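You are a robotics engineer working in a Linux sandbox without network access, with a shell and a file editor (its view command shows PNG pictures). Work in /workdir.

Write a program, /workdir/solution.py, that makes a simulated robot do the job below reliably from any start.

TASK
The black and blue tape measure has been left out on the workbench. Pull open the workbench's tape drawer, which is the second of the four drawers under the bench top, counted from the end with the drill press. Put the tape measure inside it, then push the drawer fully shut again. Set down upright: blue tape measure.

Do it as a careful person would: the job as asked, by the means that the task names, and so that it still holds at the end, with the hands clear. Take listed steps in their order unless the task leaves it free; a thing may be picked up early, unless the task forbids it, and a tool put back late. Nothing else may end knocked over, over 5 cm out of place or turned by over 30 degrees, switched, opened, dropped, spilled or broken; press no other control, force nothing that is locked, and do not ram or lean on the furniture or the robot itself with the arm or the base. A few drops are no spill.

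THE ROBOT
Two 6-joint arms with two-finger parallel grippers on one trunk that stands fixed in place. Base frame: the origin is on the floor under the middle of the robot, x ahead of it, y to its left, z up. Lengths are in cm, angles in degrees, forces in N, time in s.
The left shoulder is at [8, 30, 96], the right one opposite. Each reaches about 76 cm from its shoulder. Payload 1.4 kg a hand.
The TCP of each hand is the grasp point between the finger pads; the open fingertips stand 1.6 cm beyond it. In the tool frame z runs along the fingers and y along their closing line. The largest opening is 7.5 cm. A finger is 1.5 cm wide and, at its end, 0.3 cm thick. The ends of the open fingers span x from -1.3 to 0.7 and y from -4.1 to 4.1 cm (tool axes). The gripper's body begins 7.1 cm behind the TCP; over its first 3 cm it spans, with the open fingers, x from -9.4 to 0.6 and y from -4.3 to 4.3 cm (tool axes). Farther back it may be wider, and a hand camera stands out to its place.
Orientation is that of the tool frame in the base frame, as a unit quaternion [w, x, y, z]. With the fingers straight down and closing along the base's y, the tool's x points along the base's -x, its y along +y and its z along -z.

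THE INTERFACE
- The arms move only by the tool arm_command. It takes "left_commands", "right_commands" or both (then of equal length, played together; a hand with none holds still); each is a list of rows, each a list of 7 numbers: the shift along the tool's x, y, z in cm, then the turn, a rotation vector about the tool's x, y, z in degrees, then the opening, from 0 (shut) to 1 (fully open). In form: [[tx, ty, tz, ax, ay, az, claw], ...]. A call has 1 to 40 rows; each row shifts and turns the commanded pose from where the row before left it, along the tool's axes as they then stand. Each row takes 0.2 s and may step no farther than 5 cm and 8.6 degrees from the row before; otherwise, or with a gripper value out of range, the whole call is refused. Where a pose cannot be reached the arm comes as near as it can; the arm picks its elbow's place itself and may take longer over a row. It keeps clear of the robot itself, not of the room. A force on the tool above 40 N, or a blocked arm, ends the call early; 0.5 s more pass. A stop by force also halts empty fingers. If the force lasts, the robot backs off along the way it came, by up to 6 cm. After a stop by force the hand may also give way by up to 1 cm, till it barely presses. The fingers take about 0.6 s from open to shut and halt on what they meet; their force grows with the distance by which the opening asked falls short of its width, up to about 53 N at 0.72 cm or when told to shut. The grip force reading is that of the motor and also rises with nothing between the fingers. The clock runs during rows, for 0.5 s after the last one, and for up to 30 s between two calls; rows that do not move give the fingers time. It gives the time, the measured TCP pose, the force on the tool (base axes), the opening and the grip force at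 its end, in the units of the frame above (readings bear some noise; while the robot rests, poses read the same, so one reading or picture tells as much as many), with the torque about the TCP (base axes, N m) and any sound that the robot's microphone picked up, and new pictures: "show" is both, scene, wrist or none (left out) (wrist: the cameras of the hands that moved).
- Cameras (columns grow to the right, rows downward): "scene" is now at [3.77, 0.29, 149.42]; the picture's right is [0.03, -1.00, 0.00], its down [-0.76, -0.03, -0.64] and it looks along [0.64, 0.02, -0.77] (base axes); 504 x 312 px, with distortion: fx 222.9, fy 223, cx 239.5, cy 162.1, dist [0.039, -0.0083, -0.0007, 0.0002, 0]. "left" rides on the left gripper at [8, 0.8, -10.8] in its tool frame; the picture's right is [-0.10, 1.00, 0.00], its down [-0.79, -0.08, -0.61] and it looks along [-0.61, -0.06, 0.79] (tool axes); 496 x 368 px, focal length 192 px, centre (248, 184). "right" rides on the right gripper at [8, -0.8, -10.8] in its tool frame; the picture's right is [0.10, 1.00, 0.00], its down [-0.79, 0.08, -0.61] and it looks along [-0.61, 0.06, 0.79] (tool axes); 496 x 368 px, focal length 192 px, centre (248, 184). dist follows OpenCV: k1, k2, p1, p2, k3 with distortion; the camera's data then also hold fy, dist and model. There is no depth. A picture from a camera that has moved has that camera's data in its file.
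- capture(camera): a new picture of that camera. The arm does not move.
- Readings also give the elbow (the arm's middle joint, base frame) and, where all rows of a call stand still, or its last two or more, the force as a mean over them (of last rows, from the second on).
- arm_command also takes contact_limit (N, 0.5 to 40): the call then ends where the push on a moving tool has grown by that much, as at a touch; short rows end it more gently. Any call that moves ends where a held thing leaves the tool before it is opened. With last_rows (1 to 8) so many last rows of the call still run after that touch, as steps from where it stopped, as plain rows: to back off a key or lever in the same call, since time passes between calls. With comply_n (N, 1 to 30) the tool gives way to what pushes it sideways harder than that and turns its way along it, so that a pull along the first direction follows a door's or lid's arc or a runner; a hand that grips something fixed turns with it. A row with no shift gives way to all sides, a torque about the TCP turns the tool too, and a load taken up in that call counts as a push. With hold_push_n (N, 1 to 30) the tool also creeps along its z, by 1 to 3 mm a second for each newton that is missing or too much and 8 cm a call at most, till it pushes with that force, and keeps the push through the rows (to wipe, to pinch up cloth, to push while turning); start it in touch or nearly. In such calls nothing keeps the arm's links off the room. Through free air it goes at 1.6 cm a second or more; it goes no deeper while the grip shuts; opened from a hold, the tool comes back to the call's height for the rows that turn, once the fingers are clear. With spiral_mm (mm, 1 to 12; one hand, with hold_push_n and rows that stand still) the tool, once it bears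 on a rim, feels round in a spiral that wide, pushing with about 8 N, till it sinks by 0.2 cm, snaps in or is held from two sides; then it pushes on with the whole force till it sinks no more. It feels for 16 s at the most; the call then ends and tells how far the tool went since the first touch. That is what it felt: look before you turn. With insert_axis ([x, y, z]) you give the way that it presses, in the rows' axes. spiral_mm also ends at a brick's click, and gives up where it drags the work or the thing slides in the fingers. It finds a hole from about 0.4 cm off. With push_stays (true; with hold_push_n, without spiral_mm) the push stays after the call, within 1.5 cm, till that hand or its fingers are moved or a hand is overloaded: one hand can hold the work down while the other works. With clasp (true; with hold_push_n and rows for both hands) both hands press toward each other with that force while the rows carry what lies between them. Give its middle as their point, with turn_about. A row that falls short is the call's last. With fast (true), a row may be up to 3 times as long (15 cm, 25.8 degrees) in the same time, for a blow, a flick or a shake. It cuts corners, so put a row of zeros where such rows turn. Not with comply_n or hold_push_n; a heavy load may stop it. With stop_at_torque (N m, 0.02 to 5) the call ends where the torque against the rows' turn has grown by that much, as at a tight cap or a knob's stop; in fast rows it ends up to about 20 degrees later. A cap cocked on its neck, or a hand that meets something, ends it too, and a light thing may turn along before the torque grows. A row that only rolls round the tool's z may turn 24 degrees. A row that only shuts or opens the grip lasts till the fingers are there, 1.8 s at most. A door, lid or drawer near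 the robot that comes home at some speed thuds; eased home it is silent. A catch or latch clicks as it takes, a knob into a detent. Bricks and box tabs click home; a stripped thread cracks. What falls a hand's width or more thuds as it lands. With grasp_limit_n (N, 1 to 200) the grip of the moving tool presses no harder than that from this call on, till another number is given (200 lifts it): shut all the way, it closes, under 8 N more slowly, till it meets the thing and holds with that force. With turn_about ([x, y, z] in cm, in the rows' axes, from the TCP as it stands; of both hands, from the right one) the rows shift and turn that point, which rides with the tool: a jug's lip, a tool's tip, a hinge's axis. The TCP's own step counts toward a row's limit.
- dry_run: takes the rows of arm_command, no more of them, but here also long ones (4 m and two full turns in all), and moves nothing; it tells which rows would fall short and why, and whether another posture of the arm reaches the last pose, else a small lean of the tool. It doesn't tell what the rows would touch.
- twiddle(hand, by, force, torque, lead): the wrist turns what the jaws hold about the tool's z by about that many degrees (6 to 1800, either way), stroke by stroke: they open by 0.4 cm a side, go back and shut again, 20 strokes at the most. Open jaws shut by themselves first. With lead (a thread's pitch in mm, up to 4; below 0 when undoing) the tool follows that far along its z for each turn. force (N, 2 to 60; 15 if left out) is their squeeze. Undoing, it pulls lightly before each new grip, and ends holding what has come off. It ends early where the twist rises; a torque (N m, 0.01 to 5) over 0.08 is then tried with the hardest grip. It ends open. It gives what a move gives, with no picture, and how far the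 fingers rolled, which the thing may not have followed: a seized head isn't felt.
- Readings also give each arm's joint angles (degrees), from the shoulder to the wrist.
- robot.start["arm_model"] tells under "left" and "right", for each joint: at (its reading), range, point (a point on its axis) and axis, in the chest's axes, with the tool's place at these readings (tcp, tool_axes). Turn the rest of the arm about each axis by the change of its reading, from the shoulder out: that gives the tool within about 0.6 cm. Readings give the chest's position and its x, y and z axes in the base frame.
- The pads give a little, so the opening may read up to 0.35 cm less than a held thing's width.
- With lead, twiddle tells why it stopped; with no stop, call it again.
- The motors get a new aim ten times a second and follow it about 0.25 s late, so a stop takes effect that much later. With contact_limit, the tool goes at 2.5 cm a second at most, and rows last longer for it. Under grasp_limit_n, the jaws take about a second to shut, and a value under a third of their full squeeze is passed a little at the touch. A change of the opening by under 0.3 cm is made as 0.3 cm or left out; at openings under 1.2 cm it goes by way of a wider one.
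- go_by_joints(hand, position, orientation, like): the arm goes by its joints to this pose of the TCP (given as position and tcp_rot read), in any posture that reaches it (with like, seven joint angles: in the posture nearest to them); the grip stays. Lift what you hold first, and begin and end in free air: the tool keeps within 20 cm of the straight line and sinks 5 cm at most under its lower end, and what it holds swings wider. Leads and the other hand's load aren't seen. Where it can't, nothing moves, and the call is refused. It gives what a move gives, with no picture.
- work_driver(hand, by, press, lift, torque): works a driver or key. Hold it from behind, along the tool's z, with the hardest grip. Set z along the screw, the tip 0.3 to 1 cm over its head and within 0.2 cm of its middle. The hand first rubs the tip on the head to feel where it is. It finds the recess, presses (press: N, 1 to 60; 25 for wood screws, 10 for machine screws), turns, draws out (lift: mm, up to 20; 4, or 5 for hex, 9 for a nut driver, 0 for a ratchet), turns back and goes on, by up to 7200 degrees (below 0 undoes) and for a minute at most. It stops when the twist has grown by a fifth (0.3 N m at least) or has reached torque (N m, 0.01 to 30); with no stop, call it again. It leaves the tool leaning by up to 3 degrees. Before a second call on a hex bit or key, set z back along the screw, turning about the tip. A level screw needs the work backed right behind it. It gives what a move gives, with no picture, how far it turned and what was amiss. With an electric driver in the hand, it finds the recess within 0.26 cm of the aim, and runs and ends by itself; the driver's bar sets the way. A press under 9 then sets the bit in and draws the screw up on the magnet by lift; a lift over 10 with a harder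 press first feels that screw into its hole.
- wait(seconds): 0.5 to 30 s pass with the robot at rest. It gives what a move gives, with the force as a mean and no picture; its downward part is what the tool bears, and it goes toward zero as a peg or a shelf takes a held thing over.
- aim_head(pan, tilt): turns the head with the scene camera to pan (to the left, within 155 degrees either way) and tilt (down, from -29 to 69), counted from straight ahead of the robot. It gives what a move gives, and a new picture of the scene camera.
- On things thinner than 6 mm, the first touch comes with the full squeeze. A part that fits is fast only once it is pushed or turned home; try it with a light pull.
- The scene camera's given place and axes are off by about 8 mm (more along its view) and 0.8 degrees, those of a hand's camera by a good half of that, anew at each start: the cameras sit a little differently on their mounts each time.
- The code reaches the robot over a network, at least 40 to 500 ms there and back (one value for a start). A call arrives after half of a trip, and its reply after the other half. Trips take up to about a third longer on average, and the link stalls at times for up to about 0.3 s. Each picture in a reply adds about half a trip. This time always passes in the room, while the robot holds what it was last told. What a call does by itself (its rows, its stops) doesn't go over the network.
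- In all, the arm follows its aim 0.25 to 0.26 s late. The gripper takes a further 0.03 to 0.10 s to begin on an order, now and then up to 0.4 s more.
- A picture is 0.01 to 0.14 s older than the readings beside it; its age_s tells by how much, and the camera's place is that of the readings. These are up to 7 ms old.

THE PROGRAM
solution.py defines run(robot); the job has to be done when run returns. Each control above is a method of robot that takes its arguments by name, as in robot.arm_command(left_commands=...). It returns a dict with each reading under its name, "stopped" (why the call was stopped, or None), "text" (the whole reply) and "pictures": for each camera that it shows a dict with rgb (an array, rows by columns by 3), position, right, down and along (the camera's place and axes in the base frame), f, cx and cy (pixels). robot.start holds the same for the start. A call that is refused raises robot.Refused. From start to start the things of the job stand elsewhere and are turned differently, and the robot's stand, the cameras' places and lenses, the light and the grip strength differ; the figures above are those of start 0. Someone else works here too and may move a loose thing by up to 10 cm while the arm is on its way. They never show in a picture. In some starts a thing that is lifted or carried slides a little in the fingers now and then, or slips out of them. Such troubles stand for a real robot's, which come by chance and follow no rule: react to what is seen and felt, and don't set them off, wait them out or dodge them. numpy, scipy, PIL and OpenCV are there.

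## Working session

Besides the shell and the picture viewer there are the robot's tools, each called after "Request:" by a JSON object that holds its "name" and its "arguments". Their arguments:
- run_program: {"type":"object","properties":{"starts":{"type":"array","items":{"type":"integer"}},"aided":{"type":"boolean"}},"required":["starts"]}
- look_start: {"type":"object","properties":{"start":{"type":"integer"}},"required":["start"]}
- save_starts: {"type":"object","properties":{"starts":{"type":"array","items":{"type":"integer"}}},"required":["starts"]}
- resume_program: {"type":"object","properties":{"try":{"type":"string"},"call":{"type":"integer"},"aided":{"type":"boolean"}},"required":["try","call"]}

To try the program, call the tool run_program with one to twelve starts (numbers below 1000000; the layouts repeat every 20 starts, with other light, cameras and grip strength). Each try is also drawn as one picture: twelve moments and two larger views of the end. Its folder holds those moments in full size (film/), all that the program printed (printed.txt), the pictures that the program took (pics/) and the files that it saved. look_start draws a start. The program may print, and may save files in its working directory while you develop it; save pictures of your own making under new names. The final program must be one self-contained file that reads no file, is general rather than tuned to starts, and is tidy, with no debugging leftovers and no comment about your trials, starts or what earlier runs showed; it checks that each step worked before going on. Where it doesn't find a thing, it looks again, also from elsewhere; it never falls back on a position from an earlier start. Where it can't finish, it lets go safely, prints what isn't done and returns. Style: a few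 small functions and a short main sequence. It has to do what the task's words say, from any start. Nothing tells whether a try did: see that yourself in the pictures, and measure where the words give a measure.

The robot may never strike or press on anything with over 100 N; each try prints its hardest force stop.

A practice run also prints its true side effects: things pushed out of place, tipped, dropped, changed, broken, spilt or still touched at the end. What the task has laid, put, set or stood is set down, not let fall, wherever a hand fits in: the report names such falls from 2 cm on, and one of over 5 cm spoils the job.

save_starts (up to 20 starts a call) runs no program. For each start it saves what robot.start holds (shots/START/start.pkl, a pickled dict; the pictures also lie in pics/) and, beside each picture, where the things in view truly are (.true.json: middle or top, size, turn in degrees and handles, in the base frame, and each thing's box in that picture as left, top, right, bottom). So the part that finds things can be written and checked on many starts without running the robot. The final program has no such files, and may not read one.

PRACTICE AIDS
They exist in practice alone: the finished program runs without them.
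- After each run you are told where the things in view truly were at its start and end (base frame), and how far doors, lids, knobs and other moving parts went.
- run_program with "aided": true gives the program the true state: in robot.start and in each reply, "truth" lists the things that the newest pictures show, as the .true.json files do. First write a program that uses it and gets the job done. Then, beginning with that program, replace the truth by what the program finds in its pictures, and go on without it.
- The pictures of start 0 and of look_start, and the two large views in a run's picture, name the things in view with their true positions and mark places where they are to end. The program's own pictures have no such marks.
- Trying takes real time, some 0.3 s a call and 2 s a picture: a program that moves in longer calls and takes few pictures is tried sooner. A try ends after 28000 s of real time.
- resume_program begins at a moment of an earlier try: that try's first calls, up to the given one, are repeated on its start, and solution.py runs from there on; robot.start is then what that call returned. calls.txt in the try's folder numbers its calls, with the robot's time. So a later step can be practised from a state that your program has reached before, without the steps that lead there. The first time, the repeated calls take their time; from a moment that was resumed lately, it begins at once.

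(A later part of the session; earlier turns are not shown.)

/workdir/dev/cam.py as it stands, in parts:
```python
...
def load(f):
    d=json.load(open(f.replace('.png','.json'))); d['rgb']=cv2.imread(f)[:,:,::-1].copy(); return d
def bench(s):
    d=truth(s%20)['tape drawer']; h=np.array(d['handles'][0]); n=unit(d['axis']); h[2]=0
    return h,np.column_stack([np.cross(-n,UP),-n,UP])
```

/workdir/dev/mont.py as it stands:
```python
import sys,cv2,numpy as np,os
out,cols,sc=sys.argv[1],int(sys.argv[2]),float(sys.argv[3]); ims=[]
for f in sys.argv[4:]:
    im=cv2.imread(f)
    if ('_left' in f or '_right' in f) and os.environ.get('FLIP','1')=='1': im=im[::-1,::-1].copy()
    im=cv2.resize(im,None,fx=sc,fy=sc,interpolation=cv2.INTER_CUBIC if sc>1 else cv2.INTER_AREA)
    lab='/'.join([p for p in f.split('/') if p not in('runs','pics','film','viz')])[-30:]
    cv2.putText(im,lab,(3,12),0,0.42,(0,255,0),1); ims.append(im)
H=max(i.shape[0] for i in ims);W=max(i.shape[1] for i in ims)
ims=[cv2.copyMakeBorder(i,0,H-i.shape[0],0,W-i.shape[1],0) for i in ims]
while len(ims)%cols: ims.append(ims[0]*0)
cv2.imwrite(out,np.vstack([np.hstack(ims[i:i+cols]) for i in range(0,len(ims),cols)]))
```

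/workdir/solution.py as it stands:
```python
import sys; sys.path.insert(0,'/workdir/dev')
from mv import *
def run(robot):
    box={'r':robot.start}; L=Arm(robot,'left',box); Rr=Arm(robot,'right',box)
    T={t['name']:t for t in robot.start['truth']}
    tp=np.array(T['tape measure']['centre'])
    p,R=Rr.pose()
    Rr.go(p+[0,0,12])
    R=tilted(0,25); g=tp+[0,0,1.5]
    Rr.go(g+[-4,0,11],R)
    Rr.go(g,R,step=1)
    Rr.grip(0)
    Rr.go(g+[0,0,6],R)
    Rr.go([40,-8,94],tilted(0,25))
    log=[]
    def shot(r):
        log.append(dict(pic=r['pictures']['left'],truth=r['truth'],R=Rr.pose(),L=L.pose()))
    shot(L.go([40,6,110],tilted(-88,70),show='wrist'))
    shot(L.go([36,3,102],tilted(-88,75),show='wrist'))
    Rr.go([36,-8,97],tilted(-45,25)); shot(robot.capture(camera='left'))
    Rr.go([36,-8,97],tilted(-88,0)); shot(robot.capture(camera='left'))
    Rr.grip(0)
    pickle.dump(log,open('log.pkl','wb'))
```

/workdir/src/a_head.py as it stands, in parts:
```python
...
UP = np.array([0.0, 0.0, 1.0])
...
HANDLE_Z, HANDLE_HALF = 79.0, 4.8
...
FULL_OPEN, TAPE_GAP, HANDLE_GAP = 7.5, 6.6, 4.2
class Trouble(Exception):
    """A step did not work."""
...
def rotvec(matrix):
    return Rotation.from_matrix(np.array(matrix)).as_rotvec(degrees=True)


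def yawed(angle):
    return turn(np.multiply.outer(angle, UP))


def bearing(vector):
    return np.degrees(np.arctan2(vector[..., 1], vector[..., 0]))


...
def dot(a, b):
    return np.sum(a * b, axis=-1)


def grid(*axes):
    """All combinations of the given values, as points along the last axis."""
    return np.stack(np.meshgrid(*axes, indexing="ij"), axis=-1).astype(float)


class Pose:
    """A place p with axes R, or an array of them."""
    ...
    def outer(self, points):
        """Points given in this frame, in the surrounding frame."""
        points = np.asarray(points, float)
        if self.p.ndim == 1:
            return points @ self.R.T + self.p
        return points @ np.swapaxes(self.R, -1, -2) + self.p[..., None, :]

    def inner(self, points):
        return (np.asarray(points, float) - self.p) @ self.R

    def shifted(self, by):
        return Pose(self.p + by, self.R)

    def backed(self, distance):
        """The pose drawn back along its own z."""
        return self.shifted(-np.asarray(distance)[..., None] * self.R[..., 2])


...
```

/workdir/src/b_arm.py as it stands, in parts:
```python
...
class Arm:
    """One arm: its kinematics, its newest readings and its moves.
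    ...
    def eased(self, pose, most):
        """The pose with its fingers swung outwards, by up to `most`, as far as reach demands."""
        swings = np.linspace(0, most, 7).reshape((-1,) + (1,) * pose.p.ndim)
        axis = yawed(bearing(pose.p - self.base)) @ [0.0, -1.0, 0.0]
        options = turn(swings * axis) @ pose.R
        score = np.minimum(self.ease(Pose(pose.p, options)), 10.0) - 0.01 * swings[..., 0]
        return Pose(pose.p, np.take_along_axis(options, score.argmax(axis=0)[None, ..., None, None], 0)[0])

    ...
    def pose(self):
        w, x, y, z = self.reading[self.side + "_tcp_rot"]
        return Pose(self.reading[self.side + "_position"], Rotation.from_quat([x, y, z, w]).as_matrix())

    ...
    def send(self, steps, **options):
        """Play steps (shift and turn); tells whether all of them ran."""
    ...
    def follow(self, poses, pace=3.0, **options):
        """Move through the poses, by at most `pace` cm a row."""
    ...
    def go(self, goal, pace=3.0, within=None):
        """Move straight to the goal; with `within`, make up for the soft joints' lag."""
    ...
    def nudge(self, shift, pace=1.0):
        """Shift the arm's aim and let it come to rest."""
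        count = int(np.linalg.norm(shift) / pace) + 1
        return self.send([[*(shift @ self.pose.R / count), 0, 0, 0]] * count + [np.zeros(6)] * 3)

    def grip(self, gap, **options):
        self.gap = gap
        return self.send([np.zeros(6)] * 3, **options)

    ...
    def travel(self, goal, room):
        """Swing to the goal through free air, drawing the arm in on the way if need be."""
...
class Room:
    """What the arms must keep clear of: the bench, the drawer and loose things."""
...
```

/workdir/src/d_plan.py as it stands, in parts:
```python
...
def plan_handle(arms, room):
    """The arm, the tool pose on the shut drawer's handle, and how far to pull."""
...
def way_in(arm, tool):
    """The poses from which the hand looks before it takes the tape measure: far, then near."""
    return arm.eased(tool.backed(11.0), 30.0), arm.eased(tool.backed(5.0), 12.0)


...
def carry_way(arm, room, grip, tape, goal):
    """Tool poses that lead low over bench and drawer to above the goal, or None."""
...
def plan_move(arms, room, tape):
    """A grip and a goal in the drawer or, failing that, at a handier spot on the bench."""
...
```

```bash
cd /workdir/src; cat > c_vision.py <<'E'

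# ---------------------------------------------------------------- pictures

class Camera:
    """A picture with the place it was taken from."""

    def __init__(self, picture):
        self.rgb = np.asarray(picture["rgb"], np.float32)
        axes = np.transpose([picture["right"], picture["down"], picture["along"]])
        self.pose = Pose(picture["position"], Rotation.from_matrix(axes).as_matrix())
        self.focal = np.array([picture["f"], picture.get("fy", picture["f"])])
        self.centre = np.array([picture["cx"], picture["cy"]]) - 0.5
        self.dist = np.array(picture.get("dist", np.zeros(5)), float)
E
cat > e_job.py <<'E'

# ---------------------------------------------------------------- the drawer

def take_handle(arm, room, hold):
    """Close the hand on the drawer's handle, which is expected at `hold`."""
    arm.gap = HANDLE_GAP
    arm.travel(hold.backed(12.0), room)
    for distance in (5.0, -0.2):
        hold = Pose(see_handle(arm, hold.p, room), hold.R)
        arm.go(hold.backed(distance), pace=1.5, within=0.4)
    arm.grip(0.0)
    if not 0.6 < arm.opening < 1.6:
        raise Trouble("the hand missed the handle")


def leave_handle(arm, room):
    arm.grip(HANDLE_GAP)
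    arm.go(arm.pose.backed(8.0), pace=2.0)


def slide(arm, direction, distance, home=False):
    """Move the held drawer by that far, or on until it is home; gives how far it went."""
    start, along = arm.pose.p, direction @ arm.pose.R
    sent = moved = 0.0
    stalls = 0
    while stalls < 2 if home else moved < distance - 0.6:
        step = np.clip(distance - moved - 2.0 * home, 1.2, 7.0)
        rows = int(step / (1.2 if step > 3 else 0.4)) + 1
        before = moved
        free = arm.send([[*(along * step / rows), 0, 0, 0]] * rows + [np.zeros(6)] * 3)
        sent, moved = sent + step, dot(arm.pose.p - start, direction)
        print("slide", round(sent, 2), round(moved, 2), arm.force, dot(arm.force, direction).round(1), arm.opening)
        stalls = stalls + 1 if moved - before < 0.3 and moved > distance - 1.0 else 0
        if not free or arm.opening < 0.5 or sent - moved > 9.0:
            return moved
    arm.send([[*(along * -0.8 * (sent - moved) / 3), 0, 0, 0]] * 3)
    print("relaxed", dot(arm.pose.p - start, direction), arm.force)
    return dot(arm.pose.p - start, direction)


def open_drawer(arms, room):
    arm, hold, pull = plan_handle(arms, room)
    take_handle(arm, room, hold)
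    room.pulled = slide(arm, -room.bench.R[:, 1], pull)
    hold = Pose(arm.pose.p, hold.R)
    leave_handle(arm, room)
    arm.travel(arm.rest, room)
    return arm, hold


def shut_drawer(arm, room, hold):
    take_handle(arm, room, hold)
    room.pulled -= slide(arm, room.bench.R[:, 1], room.pulled, home=True)
    leave_handle(arm, room)
    see_handle(arm, room.bench.outer([0, 0, HANDLE_Z]), room)
    arm.travel(arm.rest, room)


# ---------------------------------------------------------------- the tape measure

def take_tape(arms, room, tape):
    plan = plan_move(arms, room, tape)
    arm = plan.arm
    print("plan", arm.side, rotvec(plan.pick.R), room.bench.inner(plan.goal.p))
    arm.gap = TAPE_GAP
    arm.travel(way_in(arm, tape @ plan.pick)[0], room)
    tape = see_tape(arm, room, tape)
    arm.go(way_in(arm, tape @ plan.pick)[1], pace=2.0, within=0.5)
    tape = see_tape(arm, room, tape)
    arm.go(tape @ plan.pick, pace=1.0, within=0.5)
    tape = see_tape(arm, room, tape)
    arm.grip(0.0)
    print("held", arm.opening)
    return plan, tape


def set_down(arm, tool):
    arm.go(tool.shifted(7.0 * UP), pace=2.5)
    arm.go(tool.shifted(1.8 * UP), pace=1.5)
    see_held(arm)
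    top, sent, stalls = arm.pose.p[2], 0.0, 0
    while stalls < 2 and sent < 7.0:
        before = arm.pose.p[2]
        arm.nudge(-0.8 * UP, pace=0.4)
        sent += 0.8
        print("down", (arm.pose.p - tool.p).round(2), arm.force, arm.opening)
        stalls = stalls + 1 if before - arm.pose.p[2] < 0.25 else 0
    arm.nudge(0.6 * (sent - (top - arm.pose.p[2])) * UP)
    print("eased", (arm.pose.p - tool.p).round(2), arm.force)


def stow_tape(robot, arms, room):
    tape = survey(robot, room)
    plan, tape = take_tape(arms, room, tape)
    arm = plan.arm
    way = carry_way(arm, room, plan.grip, tape, plan.goal)
    arm.go(way[0].shifted(0.8 * UP), pace=1.0)
    see_held(arm)
    arm.follow(way[1:], pace=2.0)
    print("carried", arm.opening)
    set_down(arm, plan.goal @ plan.grip)
    arm.grip(TAPE_GAP - 0.6)
    see_tape(arm, room, plan.goal)
    arm.go(arm.eased(arm.pose.shifted(8.0 * UP), 5.0), pace=1.5)
    see_tape(arm, room, plan.goal)
    arm.go(arm.eased(arm.pose.shifted(12.0 * UP), 20.0))
    arm.travel(arm.rest, room)
    survey(robot, room)


# ---------------------------------------------------------------- the job

def run(robot):
    arms = [Arm(robot, side) for side in ("left", "right")]
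    for arm in arms:
        arm.follow([arm.eased(arm.pose.shifted(13.0 * UP), 20.0), arm.rest])
    room = Room(find_bench(robot))
    arm, hold = open_drawer(arms, room)
    stow_tape(robot, arms, room)
    shut_drawer(arm, room, hold)
E
cd ..; cat > dev/aided.py <<'E'

# ---- development wrapper: true state in place of the pictures
import pickle
LOG=[]; TRUE={}; RNG=np.random.default_rng()
def note(tag,reply,cam,arm=None,**k):
    for t in reply.get('truth',[]): TRUE[t['name'] if t['name']!='pine block' else 'pine%.0f'%t['centre'][0]]=t
    LOG.append(dict(tag=tag,pic=reply['pictures'][cam],cam=cam,truth=reply.get('truth'),tool=None if arm is None else (arm.pose.p.copy(),arm.pose.R.copy()),gap=None if arm is None else arm.opening,**k))
def true_tape():
    t=TRUE['tape measure']; print('   true tape',t['centre'],t['yaw'],t['tilt']); return Pose(t['centre'],yawed(t['yaw']))
def find_bench(robot):
    for t in robot.start['truth']: TRUE[t['name']]=t
    for pan in (-50,0,50): note('sweep',robot.aim_head(pan=pan,tilt=48),'scene')
    d=TRUE['tape drawer']; h=np.array(d['handles'][0]); h[2]=0
    note('aim',robot.aim_head(pan=float(bearing(h)),tilt=52),'scene')
    return Pose(h+[*RNG.normal(0,0.6,2),0],yawed(bearing(np.array(d['axis']))+90+RNG.normal(0,0.6)))
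def see_handle(arm,p,room):
    note('handle',arm.robot.capture(camera=arm.side),arm.side,arm); return np.array(TRUE['tape drawer']['handles'][0])
def see_tape(arm,room,tape):
    note('tape',arm.robot.capture(camera=arm.side),arm.side,arm); return true_tape()
def see_held(arm):
    note('held',arm.robot.capture(camera=arm.side),arm.side,arm); true_tape(); print('   tool',arm.pose.p)
def survey(robot,room):
    note('survey',robot.capture(camera='scene'),'scene',pulled=room.pulled); pts=[]
    for n,t in TRUE.items():
        if n.startswith('pine') or n in('duct tape','insulating tape','sanding block'):
            print(n,room.bench.inner(t['centre']).round(1),end='; ')
            g=grid(np.linspace(-.5,.5,12)*t['size'][0],np.linspace(-.5,.5,12)*t['size'][1],[t['size'][2]/2]).reshape(-1,3)
            pts.append(room.bench.inner(Pose(t['centre'],yawed(t['yaw'])).outer(g)))
    pts=np.vstack(pts); room.clutter={k:v for k,v in dict(a=pts[pts[:,2]>88],b=pts[pts[:,2]<88]).items() if len(v)}
    return true_tape()
_run=run
def run(robot):
    np.set_printoptions(suppress=True,precision=2)
    try: _run(robot)
    finally: pickle.dump(dict(log=LOG,start={k:v for k,v in robot.start.items() if k!='pictures'}),open('log.pkl','wb'))
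E
cat src/a_head.py src/b_arm.py src/c_vision.py src/d_plan.py src/e_job.py dev/aided.py > solution.py
```

```text
(no output)
```

Request:
{"name": "run_program", "arguments": {"starts": [0], "aided": true}}

```text
start 0: the program ran to its end; ended at 138 s after 66 calls; force stops 1, the hardest at 40 N; side effects: none; picture: runs/007_start0/film.png
truly, at the start (base frame, cm): tape drawer middle [71.9, -23.5, 77.7], slid to 0.0 (shut 0.0, open 33.0); tape measure middle [51.4, -29.0, 93.3], turned -180.0 degrees; pine block middle [41.4, -37.1, 91.9], turned -135.0 degrees; pine block middle [46.3, -42.1, 91.9], turned -135.0 degrees; pine block middle [51.3, -47.0, 91.9], turned -135.0 degrees; rag drawer middle [38.3, -57.0, 77.7], slid to 0.0 (shut 0.0, open 33.0)
truly, at the end (base frame, cm): tape drawer middle [71.9, -23.4, 77.7], slid to 0.02 (shut 0.0, open 33.0); pine block middle [41.4, -37.1, 91.9], turned -135.0 degrees; pine block middle [46.3, -42.1, 91.9], turned -135.0 degrees; chuck guard middle [36.1, -61.5, 117.5], turned to 100.0 degrees (shut 0.0, open 100.0); pine block middle [51.3, -47.0, 91.9], turned -135.0 degrees; rag drawer middle [38.3, -57.0, 77.7], slid to 0.0 (shut 0.0, open 33.0); drill chuck middle [39.2, -73.2, 116.1], turned to 0.0 degrees (shut 0.0, open 360.0)
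truly, parts that move: tape drawer slides from 0 (shut) to 330 (open) mm: 0 at the start, 0 to 281.3 on the way, 0.2 at the end; rag drawer slides from 0 (shut) to 330 (open) mm: 0 at the start, 0 to 0 on the way, 0 at the end; chuck guard turns from 0 (shut) to 100 (open) degrees: 100 at the start, 100 to 100 on the way, 100 at the end; drill chuck turns from 0 (shut) to 360 (open) degrees: 0 at the start, 0 to 0 on the way, 0 at the end; drill switch turns from 0 (shut) to 50 (open) degrees: -0 at the start, -0 to -0 on the way, -0 at the end; drill quill slides from 0 (shut) to 55 (open) mm: -0 at the start, -0 to -0 on the way, -0 at the end; drill speed dial turns from 0 (shut) to 120 (open) degrees: -0 at the start, -0 to -0 on the way, -0 at the end; ultrasonic bath timer knob turns from 0 (shut) to 270 (open) degrees: 0 at the start, 0 to 0 on the way, 0 at the end
slide 7.0 5.64 [ 9.41 -7.25 -0.51] -11.8 0.98
slide 14.0 12.63 [ 7.63 -8.2  -1.  ] -11.2 0.98
slide 21.0 19.83 [ 5.01 -8.76 -0.07] -9.8 0.98
slide 28.0 27.1 [ 4.06 -8.73 -0.39] -9.1 0.98
slide 29.2 28.38 [ 3.78 -9.11 -0.44] -9.2 0.98
relaxed 28.35469623110957 [-1.6 -3.2 -0.6]
pine block [30.5 25.  91.9]; pine41 [30.7 11.  91.9]; pine46 [30.7 18.  91.9]; pine51 [30.5 25.  91.9]; sanding block [-31.4  12.3  91.5];    true tape [51.4, -29.0, 93.3] -180.0 1
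plan right [-176.07    0.     37.42] [-2.   -8.95 78.75]
   true tape [51.4, -29.0, 93.3] -180.0 1
   true tape [51.4, -29.0, 93.3] -180.0 1
   true tape [51.4, -29.0, 93.3] -180.0 1
held 3.19
   true tape [50.8, -29.0, 95.2] -178.0 3
   tool [ 51.03 -29.04  95.79]
carried 3.19
   true tape [51.4, -0.1, 80.7] -148.0 2
   tool [51.27  0.41 81.45]
down [0.2  0.22 2.07] [3.91 2.68 4.34] 3.19
down [0.22 0.24 2.04] [4.45 2.68 6.11] 3.19
eased [0.25 0.25 2.1 ] [1.86 1.19 2.18]
   true tape [51.7, 0.5, 79.6] -145.0 19
   true tape [51.7, 0.5, 79.6] -145.0 19
pine block [30.5 25.  91.9]; pine41 [30.7 11.  91.9]; pine46 [30.7 18.  91.9]; pine51 [30.5 25.  91.9]; sanding block [-31.4  12.3  91.5]; insulating tape [  2.4 -13.1  76.3]; duct tape [-12.2 -10.6  77.8];    true tape [51.7, 0.5, 79.6] -145.0 19
slide 7.0 6.29 [-6.81  7.52  5.99] -10.1 0.98
slide 14.0 13.17 [-6.76  8.12  5.12] -10.5 0.98
slide 21.0 20.11 [-8.4   8.53  5.11] -12.0 0.98
slide 27.25 26.33 [-9.77 10.01  5.11] -14.0 0.98
slide 28.45 27.61 [-9.54  9.33  4.38] -13.3 0.98
slide 29.65 28.37 [-13.93  13.03   6.76] -19.1 0.98
slide 30.85 28.44 [-20.15  17.93  11.59] -26.9 0.98
left arm stopped: stopped in row 4 (left hand): the force on the tool passed its limit at 40 N (the readings are from after the stop); the commanded pose is now the measured one
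slide 32.05 28.26 [ 4.2 -3.4 -2.1] 5.4 0.98
```

```bash
cd /workdir; python3 - <<'E'
s=open('dev/aided.py').read()
s=s.replace("    pts=np.vstack(pts);","""    for u,d,r in ((-12,17.4,6.5),(2,15.4,3.5)):
        g=grid(np.arange(-r,r+.1,.7),np.arange(-r,r+.1,.7)).reshape(-1,2); g=g[np.hypot(*g.T)<r]+[u,d-room.pulled]; pts.append(np.column_stack([g,np.full(len(g),80.4)]))
    pts=np.vstack(pts);""").replace("print(n,room.bench.inner(t['centre']).round(1),end='; ')","'tape' in n and print(n,room.bench.inner(t['centre']).round(1)+[0,room.pulled,0],end='; ')")
open('dev/aided.py','w').write(s)
s=open('src/e_job.py').read()
s=s.replace("while stalls < 2 if home","while stalls < 1 if home")
open('src/e_job.py','w').write(s)
E
cat src/a_head.py src/b_arm.py src/c_vision.py src/d_plan.py src/e_job.py dev/aided.py > solution.py
```

```text
(no output)
```

Request:
{"name": "run_program", "arguments": {"starts": [1,4,10,13], "aided": true}}

```text
start 1: the program ran to its end; ended at 114 s after 66 calls; force stops 1, the hardest at 40 N; side effects: none; picture: runs/008_start1/film.png
truly, at the start (base frame, cm): tape drawer middle [75.4, -27.0, 77.7], slid to 0.0 (shut 0.0, open 33.0); tape measure middle [55.5, -26.6, 93.3], turned -154.0 degrees; pine block middle [44.9, -40.7, 91.9], turned -135.0 degrees; pine block middle [49.9, -45.6, 91.9], turned -135.0 degrees; pine block middle [54.8, -50.6, 91.9], turned -135.0 degrees; rag drawer middle [41.8, -60.6, 77.7], slid to 0.0 (shut 0.0, open 33.0)
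truly, at the end (base frame, cm): tape drawer middle [75.4, -27.0, 77.7], slid to 0.0 (shut 0.0, open 33.0); pine block middle [44.9, -40.7, 91.9], turned -135.0 degrees; pine block middle [49.9, -45.6, 91.9], turned -135.0 degrees; chuck guard middle [39.6, -65.1, 117.5], turned to 100.0 degrees (shut 0.0, open 100.0); pine block middle [54.8, -50.6, 91.9], turned -135.0 degrees; rag drawer middle [41.8, -60.6, 77.7], slid to 0.0 (shut 0.0, open 33.0); drill switch middle [38.3, -72.3, 128.4], turned to -0.0 degrees (shut 0.0, open 50.0); drill chuck middle [42.8, -76.7, 116.1], turned to 0.0 degrees (shut 0.0, open 360.0); drill quill middle [42.8, -76.7, 120.9], slid to -0.0 (shut 0.0, open 5.5)
truly, parts that move: tape drawer slides from 0 (shut) to 330 (open) mm: 0 at the start, 0 to 274.9 on the way, 0 at the end; rag drawer slides from 0 (shut) to 330 (open) mm: 0 at the start, 0 to 0 on the way, 0 at the end; chuck guard turns from 0 (shut) to 100 (open) degrees: 100 at the start, 100 to 100 on the way, 100 at the end; drill switch turns from 0 (shut) to 50 (open) degrees: -0 at the start, -0 to -0 on the way, -0 at the end; drill chuck turns from 0 (shut) to 360 (open) degrees: 0 at the start, 0 to 0 on the way, 0 at the end; drill quill slides from 0 (shut) to 55 (open) mm: -0 at the start, -0 to -0 on the way, -0 at the end; ultrasonic bath timer knob turns from 0 (shut) to 270 (open) degrees: 0 at the start, 0 to 0 on the way, 0 at the end; ultrasonic bath power button slides from 0 (shut) to 2 (open) mm: -0 at the start, -0 to -0 on the way, -0 at the end
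slide 7.0 5.74 [ 15.52 -11.5   -3.59] -19.1 0.87
slide 14.0 12.51 [ 12.79 -12.42  -4.1 ] -17.8 0.87
slide 21.0 19.38 [ 11.06 -12.66  -4.53] -16.8 0.87
slide 28.0 26.72 [  8.8  -13.58  -5.5 ] -15.9 0.87
slide 29.28 27.92 [  8.97 -14.28  -5.66] -16.5 0.87
relaxed 27.682096924852093 [ 0.5 -5.7  0.2]
   true tape [55.5, -26.6, 93.3] -154.0 1
plan right [-176.07    0.     37.42] [12.   -6.28 78.75]
   true tape [55.5, -26.6, 93.3] -154.0 1
   true tape [55.5, -26.6, 93.3] -154.0 1
   true tape [55.5, -26.6, 93.3] -154.0 1
held 3.19
   true tape [54.8, -26.7, 95.7] -155.0 2
   tool [ 55.13 -26.44  96.06]
carried 3.19
   true tape [47.3, -15.1, 80.8] 134.0 4
   tool [ 47.59 -15.51  81.22]
down [0.09 0.01 0.98] [ 1.35  0.33 -0.61] 3.19
down [0.18 0.03 0.29] [ 0.3   0.36 -0.35] 3.19
down [0.29 0.05 0.06] [-1.05  0.02  2.57] 3.19
down [0.47 0.03 0.01] [-0.52  0.45  5.75] 3.19
eased [0.47 0.01 0.03] [0.53 0.23 1.43]
   true tape [47.8, -14.9, 78.7] 133.0 1
   true tape [47.8, -14.9, 78.7] 133.0 1
insulating tape [ 2.4  14.98 76.3 ]; duct tape [-11.7   16.78  77.8 ];    true tape [47.8, -14.9, 78.7] 133.0 1
slide 7.0 5.83 [-14.03  11.46  11.46] -18.0 0.87
slide 14.0 12.88 [-14.07  12.29  10.42] -18.6 0.87
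slide 21.0 19.95 [-15.22  13.06   9.75] -20.0 0.87
slide 26.74 25.93 [-15.77  13.51   8.77] -20.7 0.87
slide 27.94 27.13 [-15.98  13.29   8.74] -20.7 0.87
slide 29.14 27.74 [-21.97  18.56  12.33] -28.6 0.84
left arm stopped: stopped in row 3 (left hand): the force on the tool passed its limit at 40 N (the readings are from after the stop); the commanded pose is now the measured one
slide 30.34 27.69 [ 8.6 -3.8  0.1] 8.7 0.84

start 4: the program crashed; ended at 39 s after 21 calls; force stops 0; side effects: none; picture: runs/008_start4/film.png
truly, at the start (base frame, cm): tape drawer middle [77.4, 4.3, 77.7], slid to 0.0 (shut 0.0, open 33.0); tape measure middle [64.4, -7.9, 93.3], turned -138.0 degrees; pine block middle [65.5, -27.0, 91.9], turned -90.0 degrees; sanding block middle [63.1, 43.0, 91.5], turned -180.0 degrees; pine block middle [72.5, -27.0, 91.9], turned -90.0 degrees; pine block middle [79.5, -27.0, 91.9], turned -90.0 degrees; rag drawer middle [77.4, -43.2, 77.7], slid to 0.0 (shut 0.0, open 33.0); rechargeable battery middle [65.5, 62.0, 90.7], turned -180.0 degrees
truly, at the end (base frame, cm): tape drawer middle [56.5, 4.3, 77.7], slid to 20.94 (shut 0.0, open 33.0); tape measure middle [64.4, -7.9, 93.3], turned -138.0 degrees; tape drawer compartment top [59.6, 4.3, 75.4], turned -90.0 degrees; sanding block middle [63.1, 43.0, 91.5], turned -180.0 degrees; pine block middle [65.5, -27.0, 91.9], turned -90.0 degrees; duct tape middle [51.6, 16.2, 77.8], turned 90.0 degrees
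truly, parts that move: tape drawer slides from 0 (shut) to 330 (open) mm: 0 at the start, 0 to 209.4 on the way, 209.4 at the end; rag drawer slides from 0 (shut) to 330 (open) mm: 0 at the start, 0 to 0 on the way, 0 at the end; ultrasonic bath timer knob turns from 0 (shut) to 270 (open) degrees: 0 at the start, 0 to 0 on the way, 0 at the end
slide 7.0 5.04 [12.71 -2.32 -0.27] -12.7 0.99
slide 14.0 11.9 [12.46 -1.48 -0.1 ] -12.5 0.99
slide 21.0 19.07 [11.42 -0.69  0.02] -11.4 0.99
slide 28.0 21.05 [10.2  0.   0.3] -10.2 0.99
slide 34.95 21.06 [10.9 -1.   0.8] -10.9 0.99
duct tape [-12.5   18.26  77.8 ];    true tape [64.4, -7.9, 93.3] -138.0 1
Traceback (most recent call last):
  File "solution.py", line 632, in run
    try: _run(robot)
         ~~~~^^^^^^^
  File "solution.py", line 595, in run
    stow_tape(robot, arms, room)
    ~~~~~~~~~^^^^^^^^^^^^^^^^^^^
  File "solution.py", line 570, in stow_tape
    plan, tape = take_tape(arms, room, tape)
                 ~~~~~~~~~^^^^^^^^^^^^^^^^^^
  File "solution.py", line 538, in take_tape
    plan = plan_move(arms, room, tape)
  File "solution.py", line 475, in plan_move
    raise Trouble("the tape measure cannot be reached")
<run_path>.Trouble: the tape measure cannot be reached

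start 10: the program ran to its end; ended at 126 s after 67 calls; force stops 0; side effects: none; picture: runs/008_start10/film.png
truly, at the start (base frame, cm): tape drawer middle [71.9, -23.5, 77.7], slid to 0.0 (shut 0.0, open 33.0); tape measure middle [52.7, -25.5, 93.3], turned -71.0 degrees; pine block middle [41.4, -37.1, 91.9], turned -135.0 degrees; pine block middle [46.3, -42.1, 91.9], turned -135.0 degrees; pine block middle [51.3, -47.0, 91.9], turned -135.0 degrees; rag drawer middle [38.3, -57.0, 77.7], slid to 0.0 (shut 0.0, open 33.0)
truly, at the end (base frame, cm): tape drawer middle [71.9, -23.5, 77.7], slid to 0.0 (shut 0.0, open 33.0); pine block middle [41.4, -37.1, 91.9], turned -135.0 degrees; pine block middle [46.3, -42.1, 91.9], turned -135.0 degrees; chuck guard middle [36.1, -61.5, 117.5], turned to 100.0 degrees (shut 0.0, open 100.0); pine block middle [51.3, -47.0, 91.9], turned -135.0 degrees; rag drawer middle [38.3, -57.0, 77.7], slid to 0.0 (shut 0.0, open 33.0); drill chuck middle [39.2, -73.2, 116.1], turned to 0.0 degrees (shut 0.0, open 360.0); drill quill middle [39.2, -73.2, 120.9], slid to -0.0 (shut 0.0, open 5.5)
truly, parts that move: tape drawer slides from 0 (shut) to 330 (open) mm: 0 at the start, 0 to 284.2 on the way, 0 at the end; rag drawer slides from 0 (shut) to 330 (open) mm: 0 at the start, 0 to 0 on the way, 0 at the end; chuck guard turns from 0 (shut) to 100 (open) degrees: 100 at the start, 100 to 100 on the way, 100 at the end; drill chuck turns from 0 (shut) to 360 (open) degrees: 0 at the start, 0 to 0 on the way, 0 at the end; drill switch turns from 0 (shut) to 50 (open) degrees: -0 at the start, -0 to -0 on the way, -0 at the end; drill quill slides from 0 (shut) to 55 (open) mm: -0 at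 the start, -0 to -0 on the way, -0 at the end; ultrasonic bath timer knob turns from 0 (shut) to 270 (open) degrees: 0 at the start, 0 to 0 on the way, 0 at the end
slide 7.0 5.55 [13.05 -9.44 -3.2 ] -15.9 0.87
slide 14.0 12.73 [ 11.55 -10.14  -4.73] -15.3 0.87
slide 21.0 19.95 [10.38 -9.92 -6.9 ] -14.4 0.87
slide 28.0 27.39 [ 10.15 -10.01  -7.87] -14.3 0.87
slide 29.2 28.65 [ 9.59 -9.85 -8.25] -13.7 0.87
relaxed 28.64325043678315 [ 6.1 -6.3 -5.4]
   true tape [52.7, -25.5, 93.3] -71.0 1
plan right [  1.48 147.92   5.17] [10.   -5.24 78.75]
   true tape [52.7, -25.5, 93.3] -71.0 1
   true tape [52.7, -25.5, 93.3] -71.0 1
   true tape [52.7, -25.5, 93.3] -71.0 1
held 3.16
   true tape [52.6, -25.5, 95.3] -71.0 0
   tool [ 52.46 -25.16  96.03]
carried 3.16
   true tape [45.5, -12.6, 79.9] -45.0 4
   tool [ 45.05 -11.63  80.92]
down [ 0.03 -0.02  0.84] [-0.66 -0.6  -0.56] 3.16
down [ 0.08 -0.02  0.57] [-1.1  0.   2.4] 3.16
down [0.28 0.13 0.48] [0.14 0.92 5.75] 3.16
down [0.34 0.13 0.44] [-1.13  0.28  9.01] 3.16
eased [0.32 0.14 0.52] [-1.01 -0.06  3.18]
   true tape [45.7, -12.6, 78.7] -45.0 1
   true tape [45.7, -12.6, 78.7] -45.0 1
insulating tape [ 1.4  15.24 76.3 ]; duct tape [-12.6   17.24  77.8 ];    true tape [45.7, -12.6, 78.7] -45.0 1
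slide 7.0 5.81 [-10.53   9.7   11.03] -14.3 0.87
slide 14.0 12.79 [-11.82  10.2   11.28] -15.6 0.87
slide 21.0 19.58 [-13.31  10.88  11.  ] -17.1 0.87
slide 28.0 26.57 [-13.88  11.15   9.51] -17.7 0.87
slide 29.2 27.77 [-13.86  10.79   9.39] -17.4 0.84
slide 30.4 28.69 [-16.57  13.12  10.57] -21.0 0.84
slide 31.6 28.8 [-20.11  16.53  14.39] -25.9 0.84
relaxed 28.742873974485796 [2.5 1.  4.2]

start 13: the program ran to its end; ended at 138 s after 69 calls; force stops 1, the hardest at 40 N; side effects: none; picture: runs/008_start13/film.png
truly, at the start (base frame, cm): tape drawer middle [73.0, 29.5, 77.7], slid to 0.0 (shut 0.0, open 33.0); tape measure middle [69.0, 12.6, 93.3], turned 124.0 degrees; sanding block middle [41.7, 46.7, 91.5], turned -135.0 degrees; wrench drawer middle [39.4, 63.1, 77.7], slid to 0.0 (shut 0.0, open 33.0)
truly, at the end (base frame, cm): tape drawer middle [72.9, 29.5, 77.7], slid to 0.0 (shut 0.0, open 33.0); tape measure middle [81.9, 19.2, 78.7], turned 120.0 degrees; sanding block middle [41.7, 46.7, 91.5], turned -135.0 degrees; rechargeable battery middle [23.7, 61.9, 90.7], turned -135.0 degrees; rechargeable battery middle [19.4, 66.1, 90.7], turned -135.0 degrees; charger switch middle [31.9, 74.7, 94.3], turned to -0.0 degrees (shut 0.0, open 50.0); wrench drawer middle [39.4, 63.1, 77.7], slid to 0.0 (shut 0.0, open 33.0)
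truly, parts that move: tape drawer slides from 0 (shut) to 330 (open) mm: 0 at the start, 0 to 279.8 on the way, 0 at the end; wrench drawer slides from 0 (shut) to 330 (open) mm: 0 at the start, 0 to 0 on the way, 0 at the end; charger switch turns from 0 (shut) to 50 (open) degrees: -0 at the start, -0 to -0 on the way, -0 at the end; ultrasonic bath timer knob turns from 0 (shut) to 270 (open) degrees: 0 at the start, 0 to 0 on the way, 0 at the end; ultrasonic bath power button slides from 0 (shut) to 2 (open) mm: -0 at the start, -0 to -0 on the way, -0 at the end; rag drawer slides from 0 (shut) to 330 (open) mm: 0 at the start, 0 to 0 on the way, 0 at the end
slide 7.0 5.78 [14.8  12.94 -3.76] -19.6 0.9
slide 14.0 12.7 [12.5  12.77 -4.95] -17.9 0.9
slide 21.0 19.82 [10.02 14.69 -5.24] -17.5 0.9
slide 28.0 27.06 [ 8.78 14.91 -6.24] -16.8 0.9
slide 29.2 28.34 [ 8.37 15.82 -6.39] -17.2 0.9
relaxed 28.20822446218346 [ 3.2  9.9 -1.4]
duct tape [-12.1   17.81  77.8 ];    true tape [69.0, 12.6, 93.3] 124.0 1
plan left [150.29  10.68 -73.3 ] [12.   -6.81 78.75]
   true tape [69.0, 12.6, 93.3] 124.0 1
   true tape [69.0, 12.6, 93.3] 124.0 1
   true tape [69.0, 12.6, 93.3] 124.0 1
held 3.16
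   true tape [68.1, 12.2, 93.5] 125.0 5
   tool [68.14 12.44 92.91]
carried 3.16
   true tape [61.1, -0.2, 81.0] 121.0 3
   tool [61.46 -0.26 81.46]
down [ 0.31 -0.47  1.39] [ 1.1  -0.16 -0.91] 3.16
down [ 0.31 -0.48  0.52] [-1.64  1.41 -0.73] 3.16
down [ 0.45 -0.55  0.04] [ 1.5  -0.03 -0.74] 3.16
down [ 0.8  -0.8  -0.05] [-3.11  1.94  1.27] 3.16
down [ 1.04 -0.99 -0.13] [-7.32  3.66  2.94] 3.16
eased [ 1.05 -1.   -0.07] [-1.75  1.19 -1.11]
   true tape [62.1, -0.6, 78.7] 120.0 1
   true tape [62.1, -0.6, 78.7] 120.0 1
duct tape [-12.1   17.81  77.8 ]; insulating tape [ 1.9  15.71 76.3 ];    true tape [62.1, -0.6, 78.7] 120.0 1
slide 7.0 5.59 [-13.11 -13.01  13.37] -18.5 0.9
slide 14.0 12.61 [-13.77 -14.31  11.86] -19.9 0.9
slide 21.0 19.5 [-14.01 -14.69  10.72] -20.3 0.9
slide 27.71 26.33 [-15.28 -15.36   9.67] -21.7 0.9
slide 28.91 27.61 [-15.84 -15.59  10.08] -22.2 0.9
slide 30.11 28.24 [-19.32 -19.13  12.66] -27.2 0.9
right arm stopped: stopped in row 4 (right hand): the force on the tool passed its limit at 40 N (the readings are from after the stop); the commanded pose is now the measured one
slide 31.31 28.21 [8.  5.7 0.3] 9.7 0.9
```

```bash
cd /workdir; ls runs/008_start4/film runs/008_start13/film | tr '\n' ' '; P=runs/008_start13; python3 dev/mont.py viz/a.png 3 1.0 $(ls runs/008_start4/film/*.png | sed -n '6p;8p;9p') $(ls $P/film/*.png | sed -n '6p;7p;8p') ; python3 - <<'E'
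import pickle,numpy as np
np.set_printoptions(suppress=True,precision=2)
L=pickle.load(open('/workdir/runs/008_start13/log.pkl','rb'))['log']
for e in L:
    if e['tool'] is not None and e['tag']!='handle': print(e['tag'],e['tool'][0],e['tool'][1][:,2],e['gap'])
E
```

```text
runs/008_start13/film: 00_0s.png 01_7s.png 02_13s.png 03_25s.png 04_36s.png 05_52s.png 06_63s.png 07_83s.png 08_99s.png 09_105s.png 10_127s.png 11_138s.png  runs/008_start4/film: 00_0s.png 01_5s.png 02_7s.png 03_8s.png 04_10s.png 05_12s.png 06_17s.png 07_24s.png 08_30s.png 09_39s.png 10_39s.png 11_39s.png tape [ 62.    18.33 101.2 ] [ 0.64 -0.48 -0.59] 6.59
tape [65.98 14.75 96.95] [ 0.63 -0.5  -0.6 ] 6.59
tape [69.27 12.24 93.62] [ 0.63 -0.49 -0.6 ] 6.59
held [68.14 12.44 92.91] [ 0.48 -0.65 -0.59] 3.16
held [61.46 -0.26 81.46] [ 0.41 -0.68 -0.61] 3.16
tape [62.15 -0.81 79.29] [ 0.43 -0.69 -0.58] 5.97
tape [62.12 -0.61 86.39] [ 0.43 -0.69 -0.58] 5.97
```

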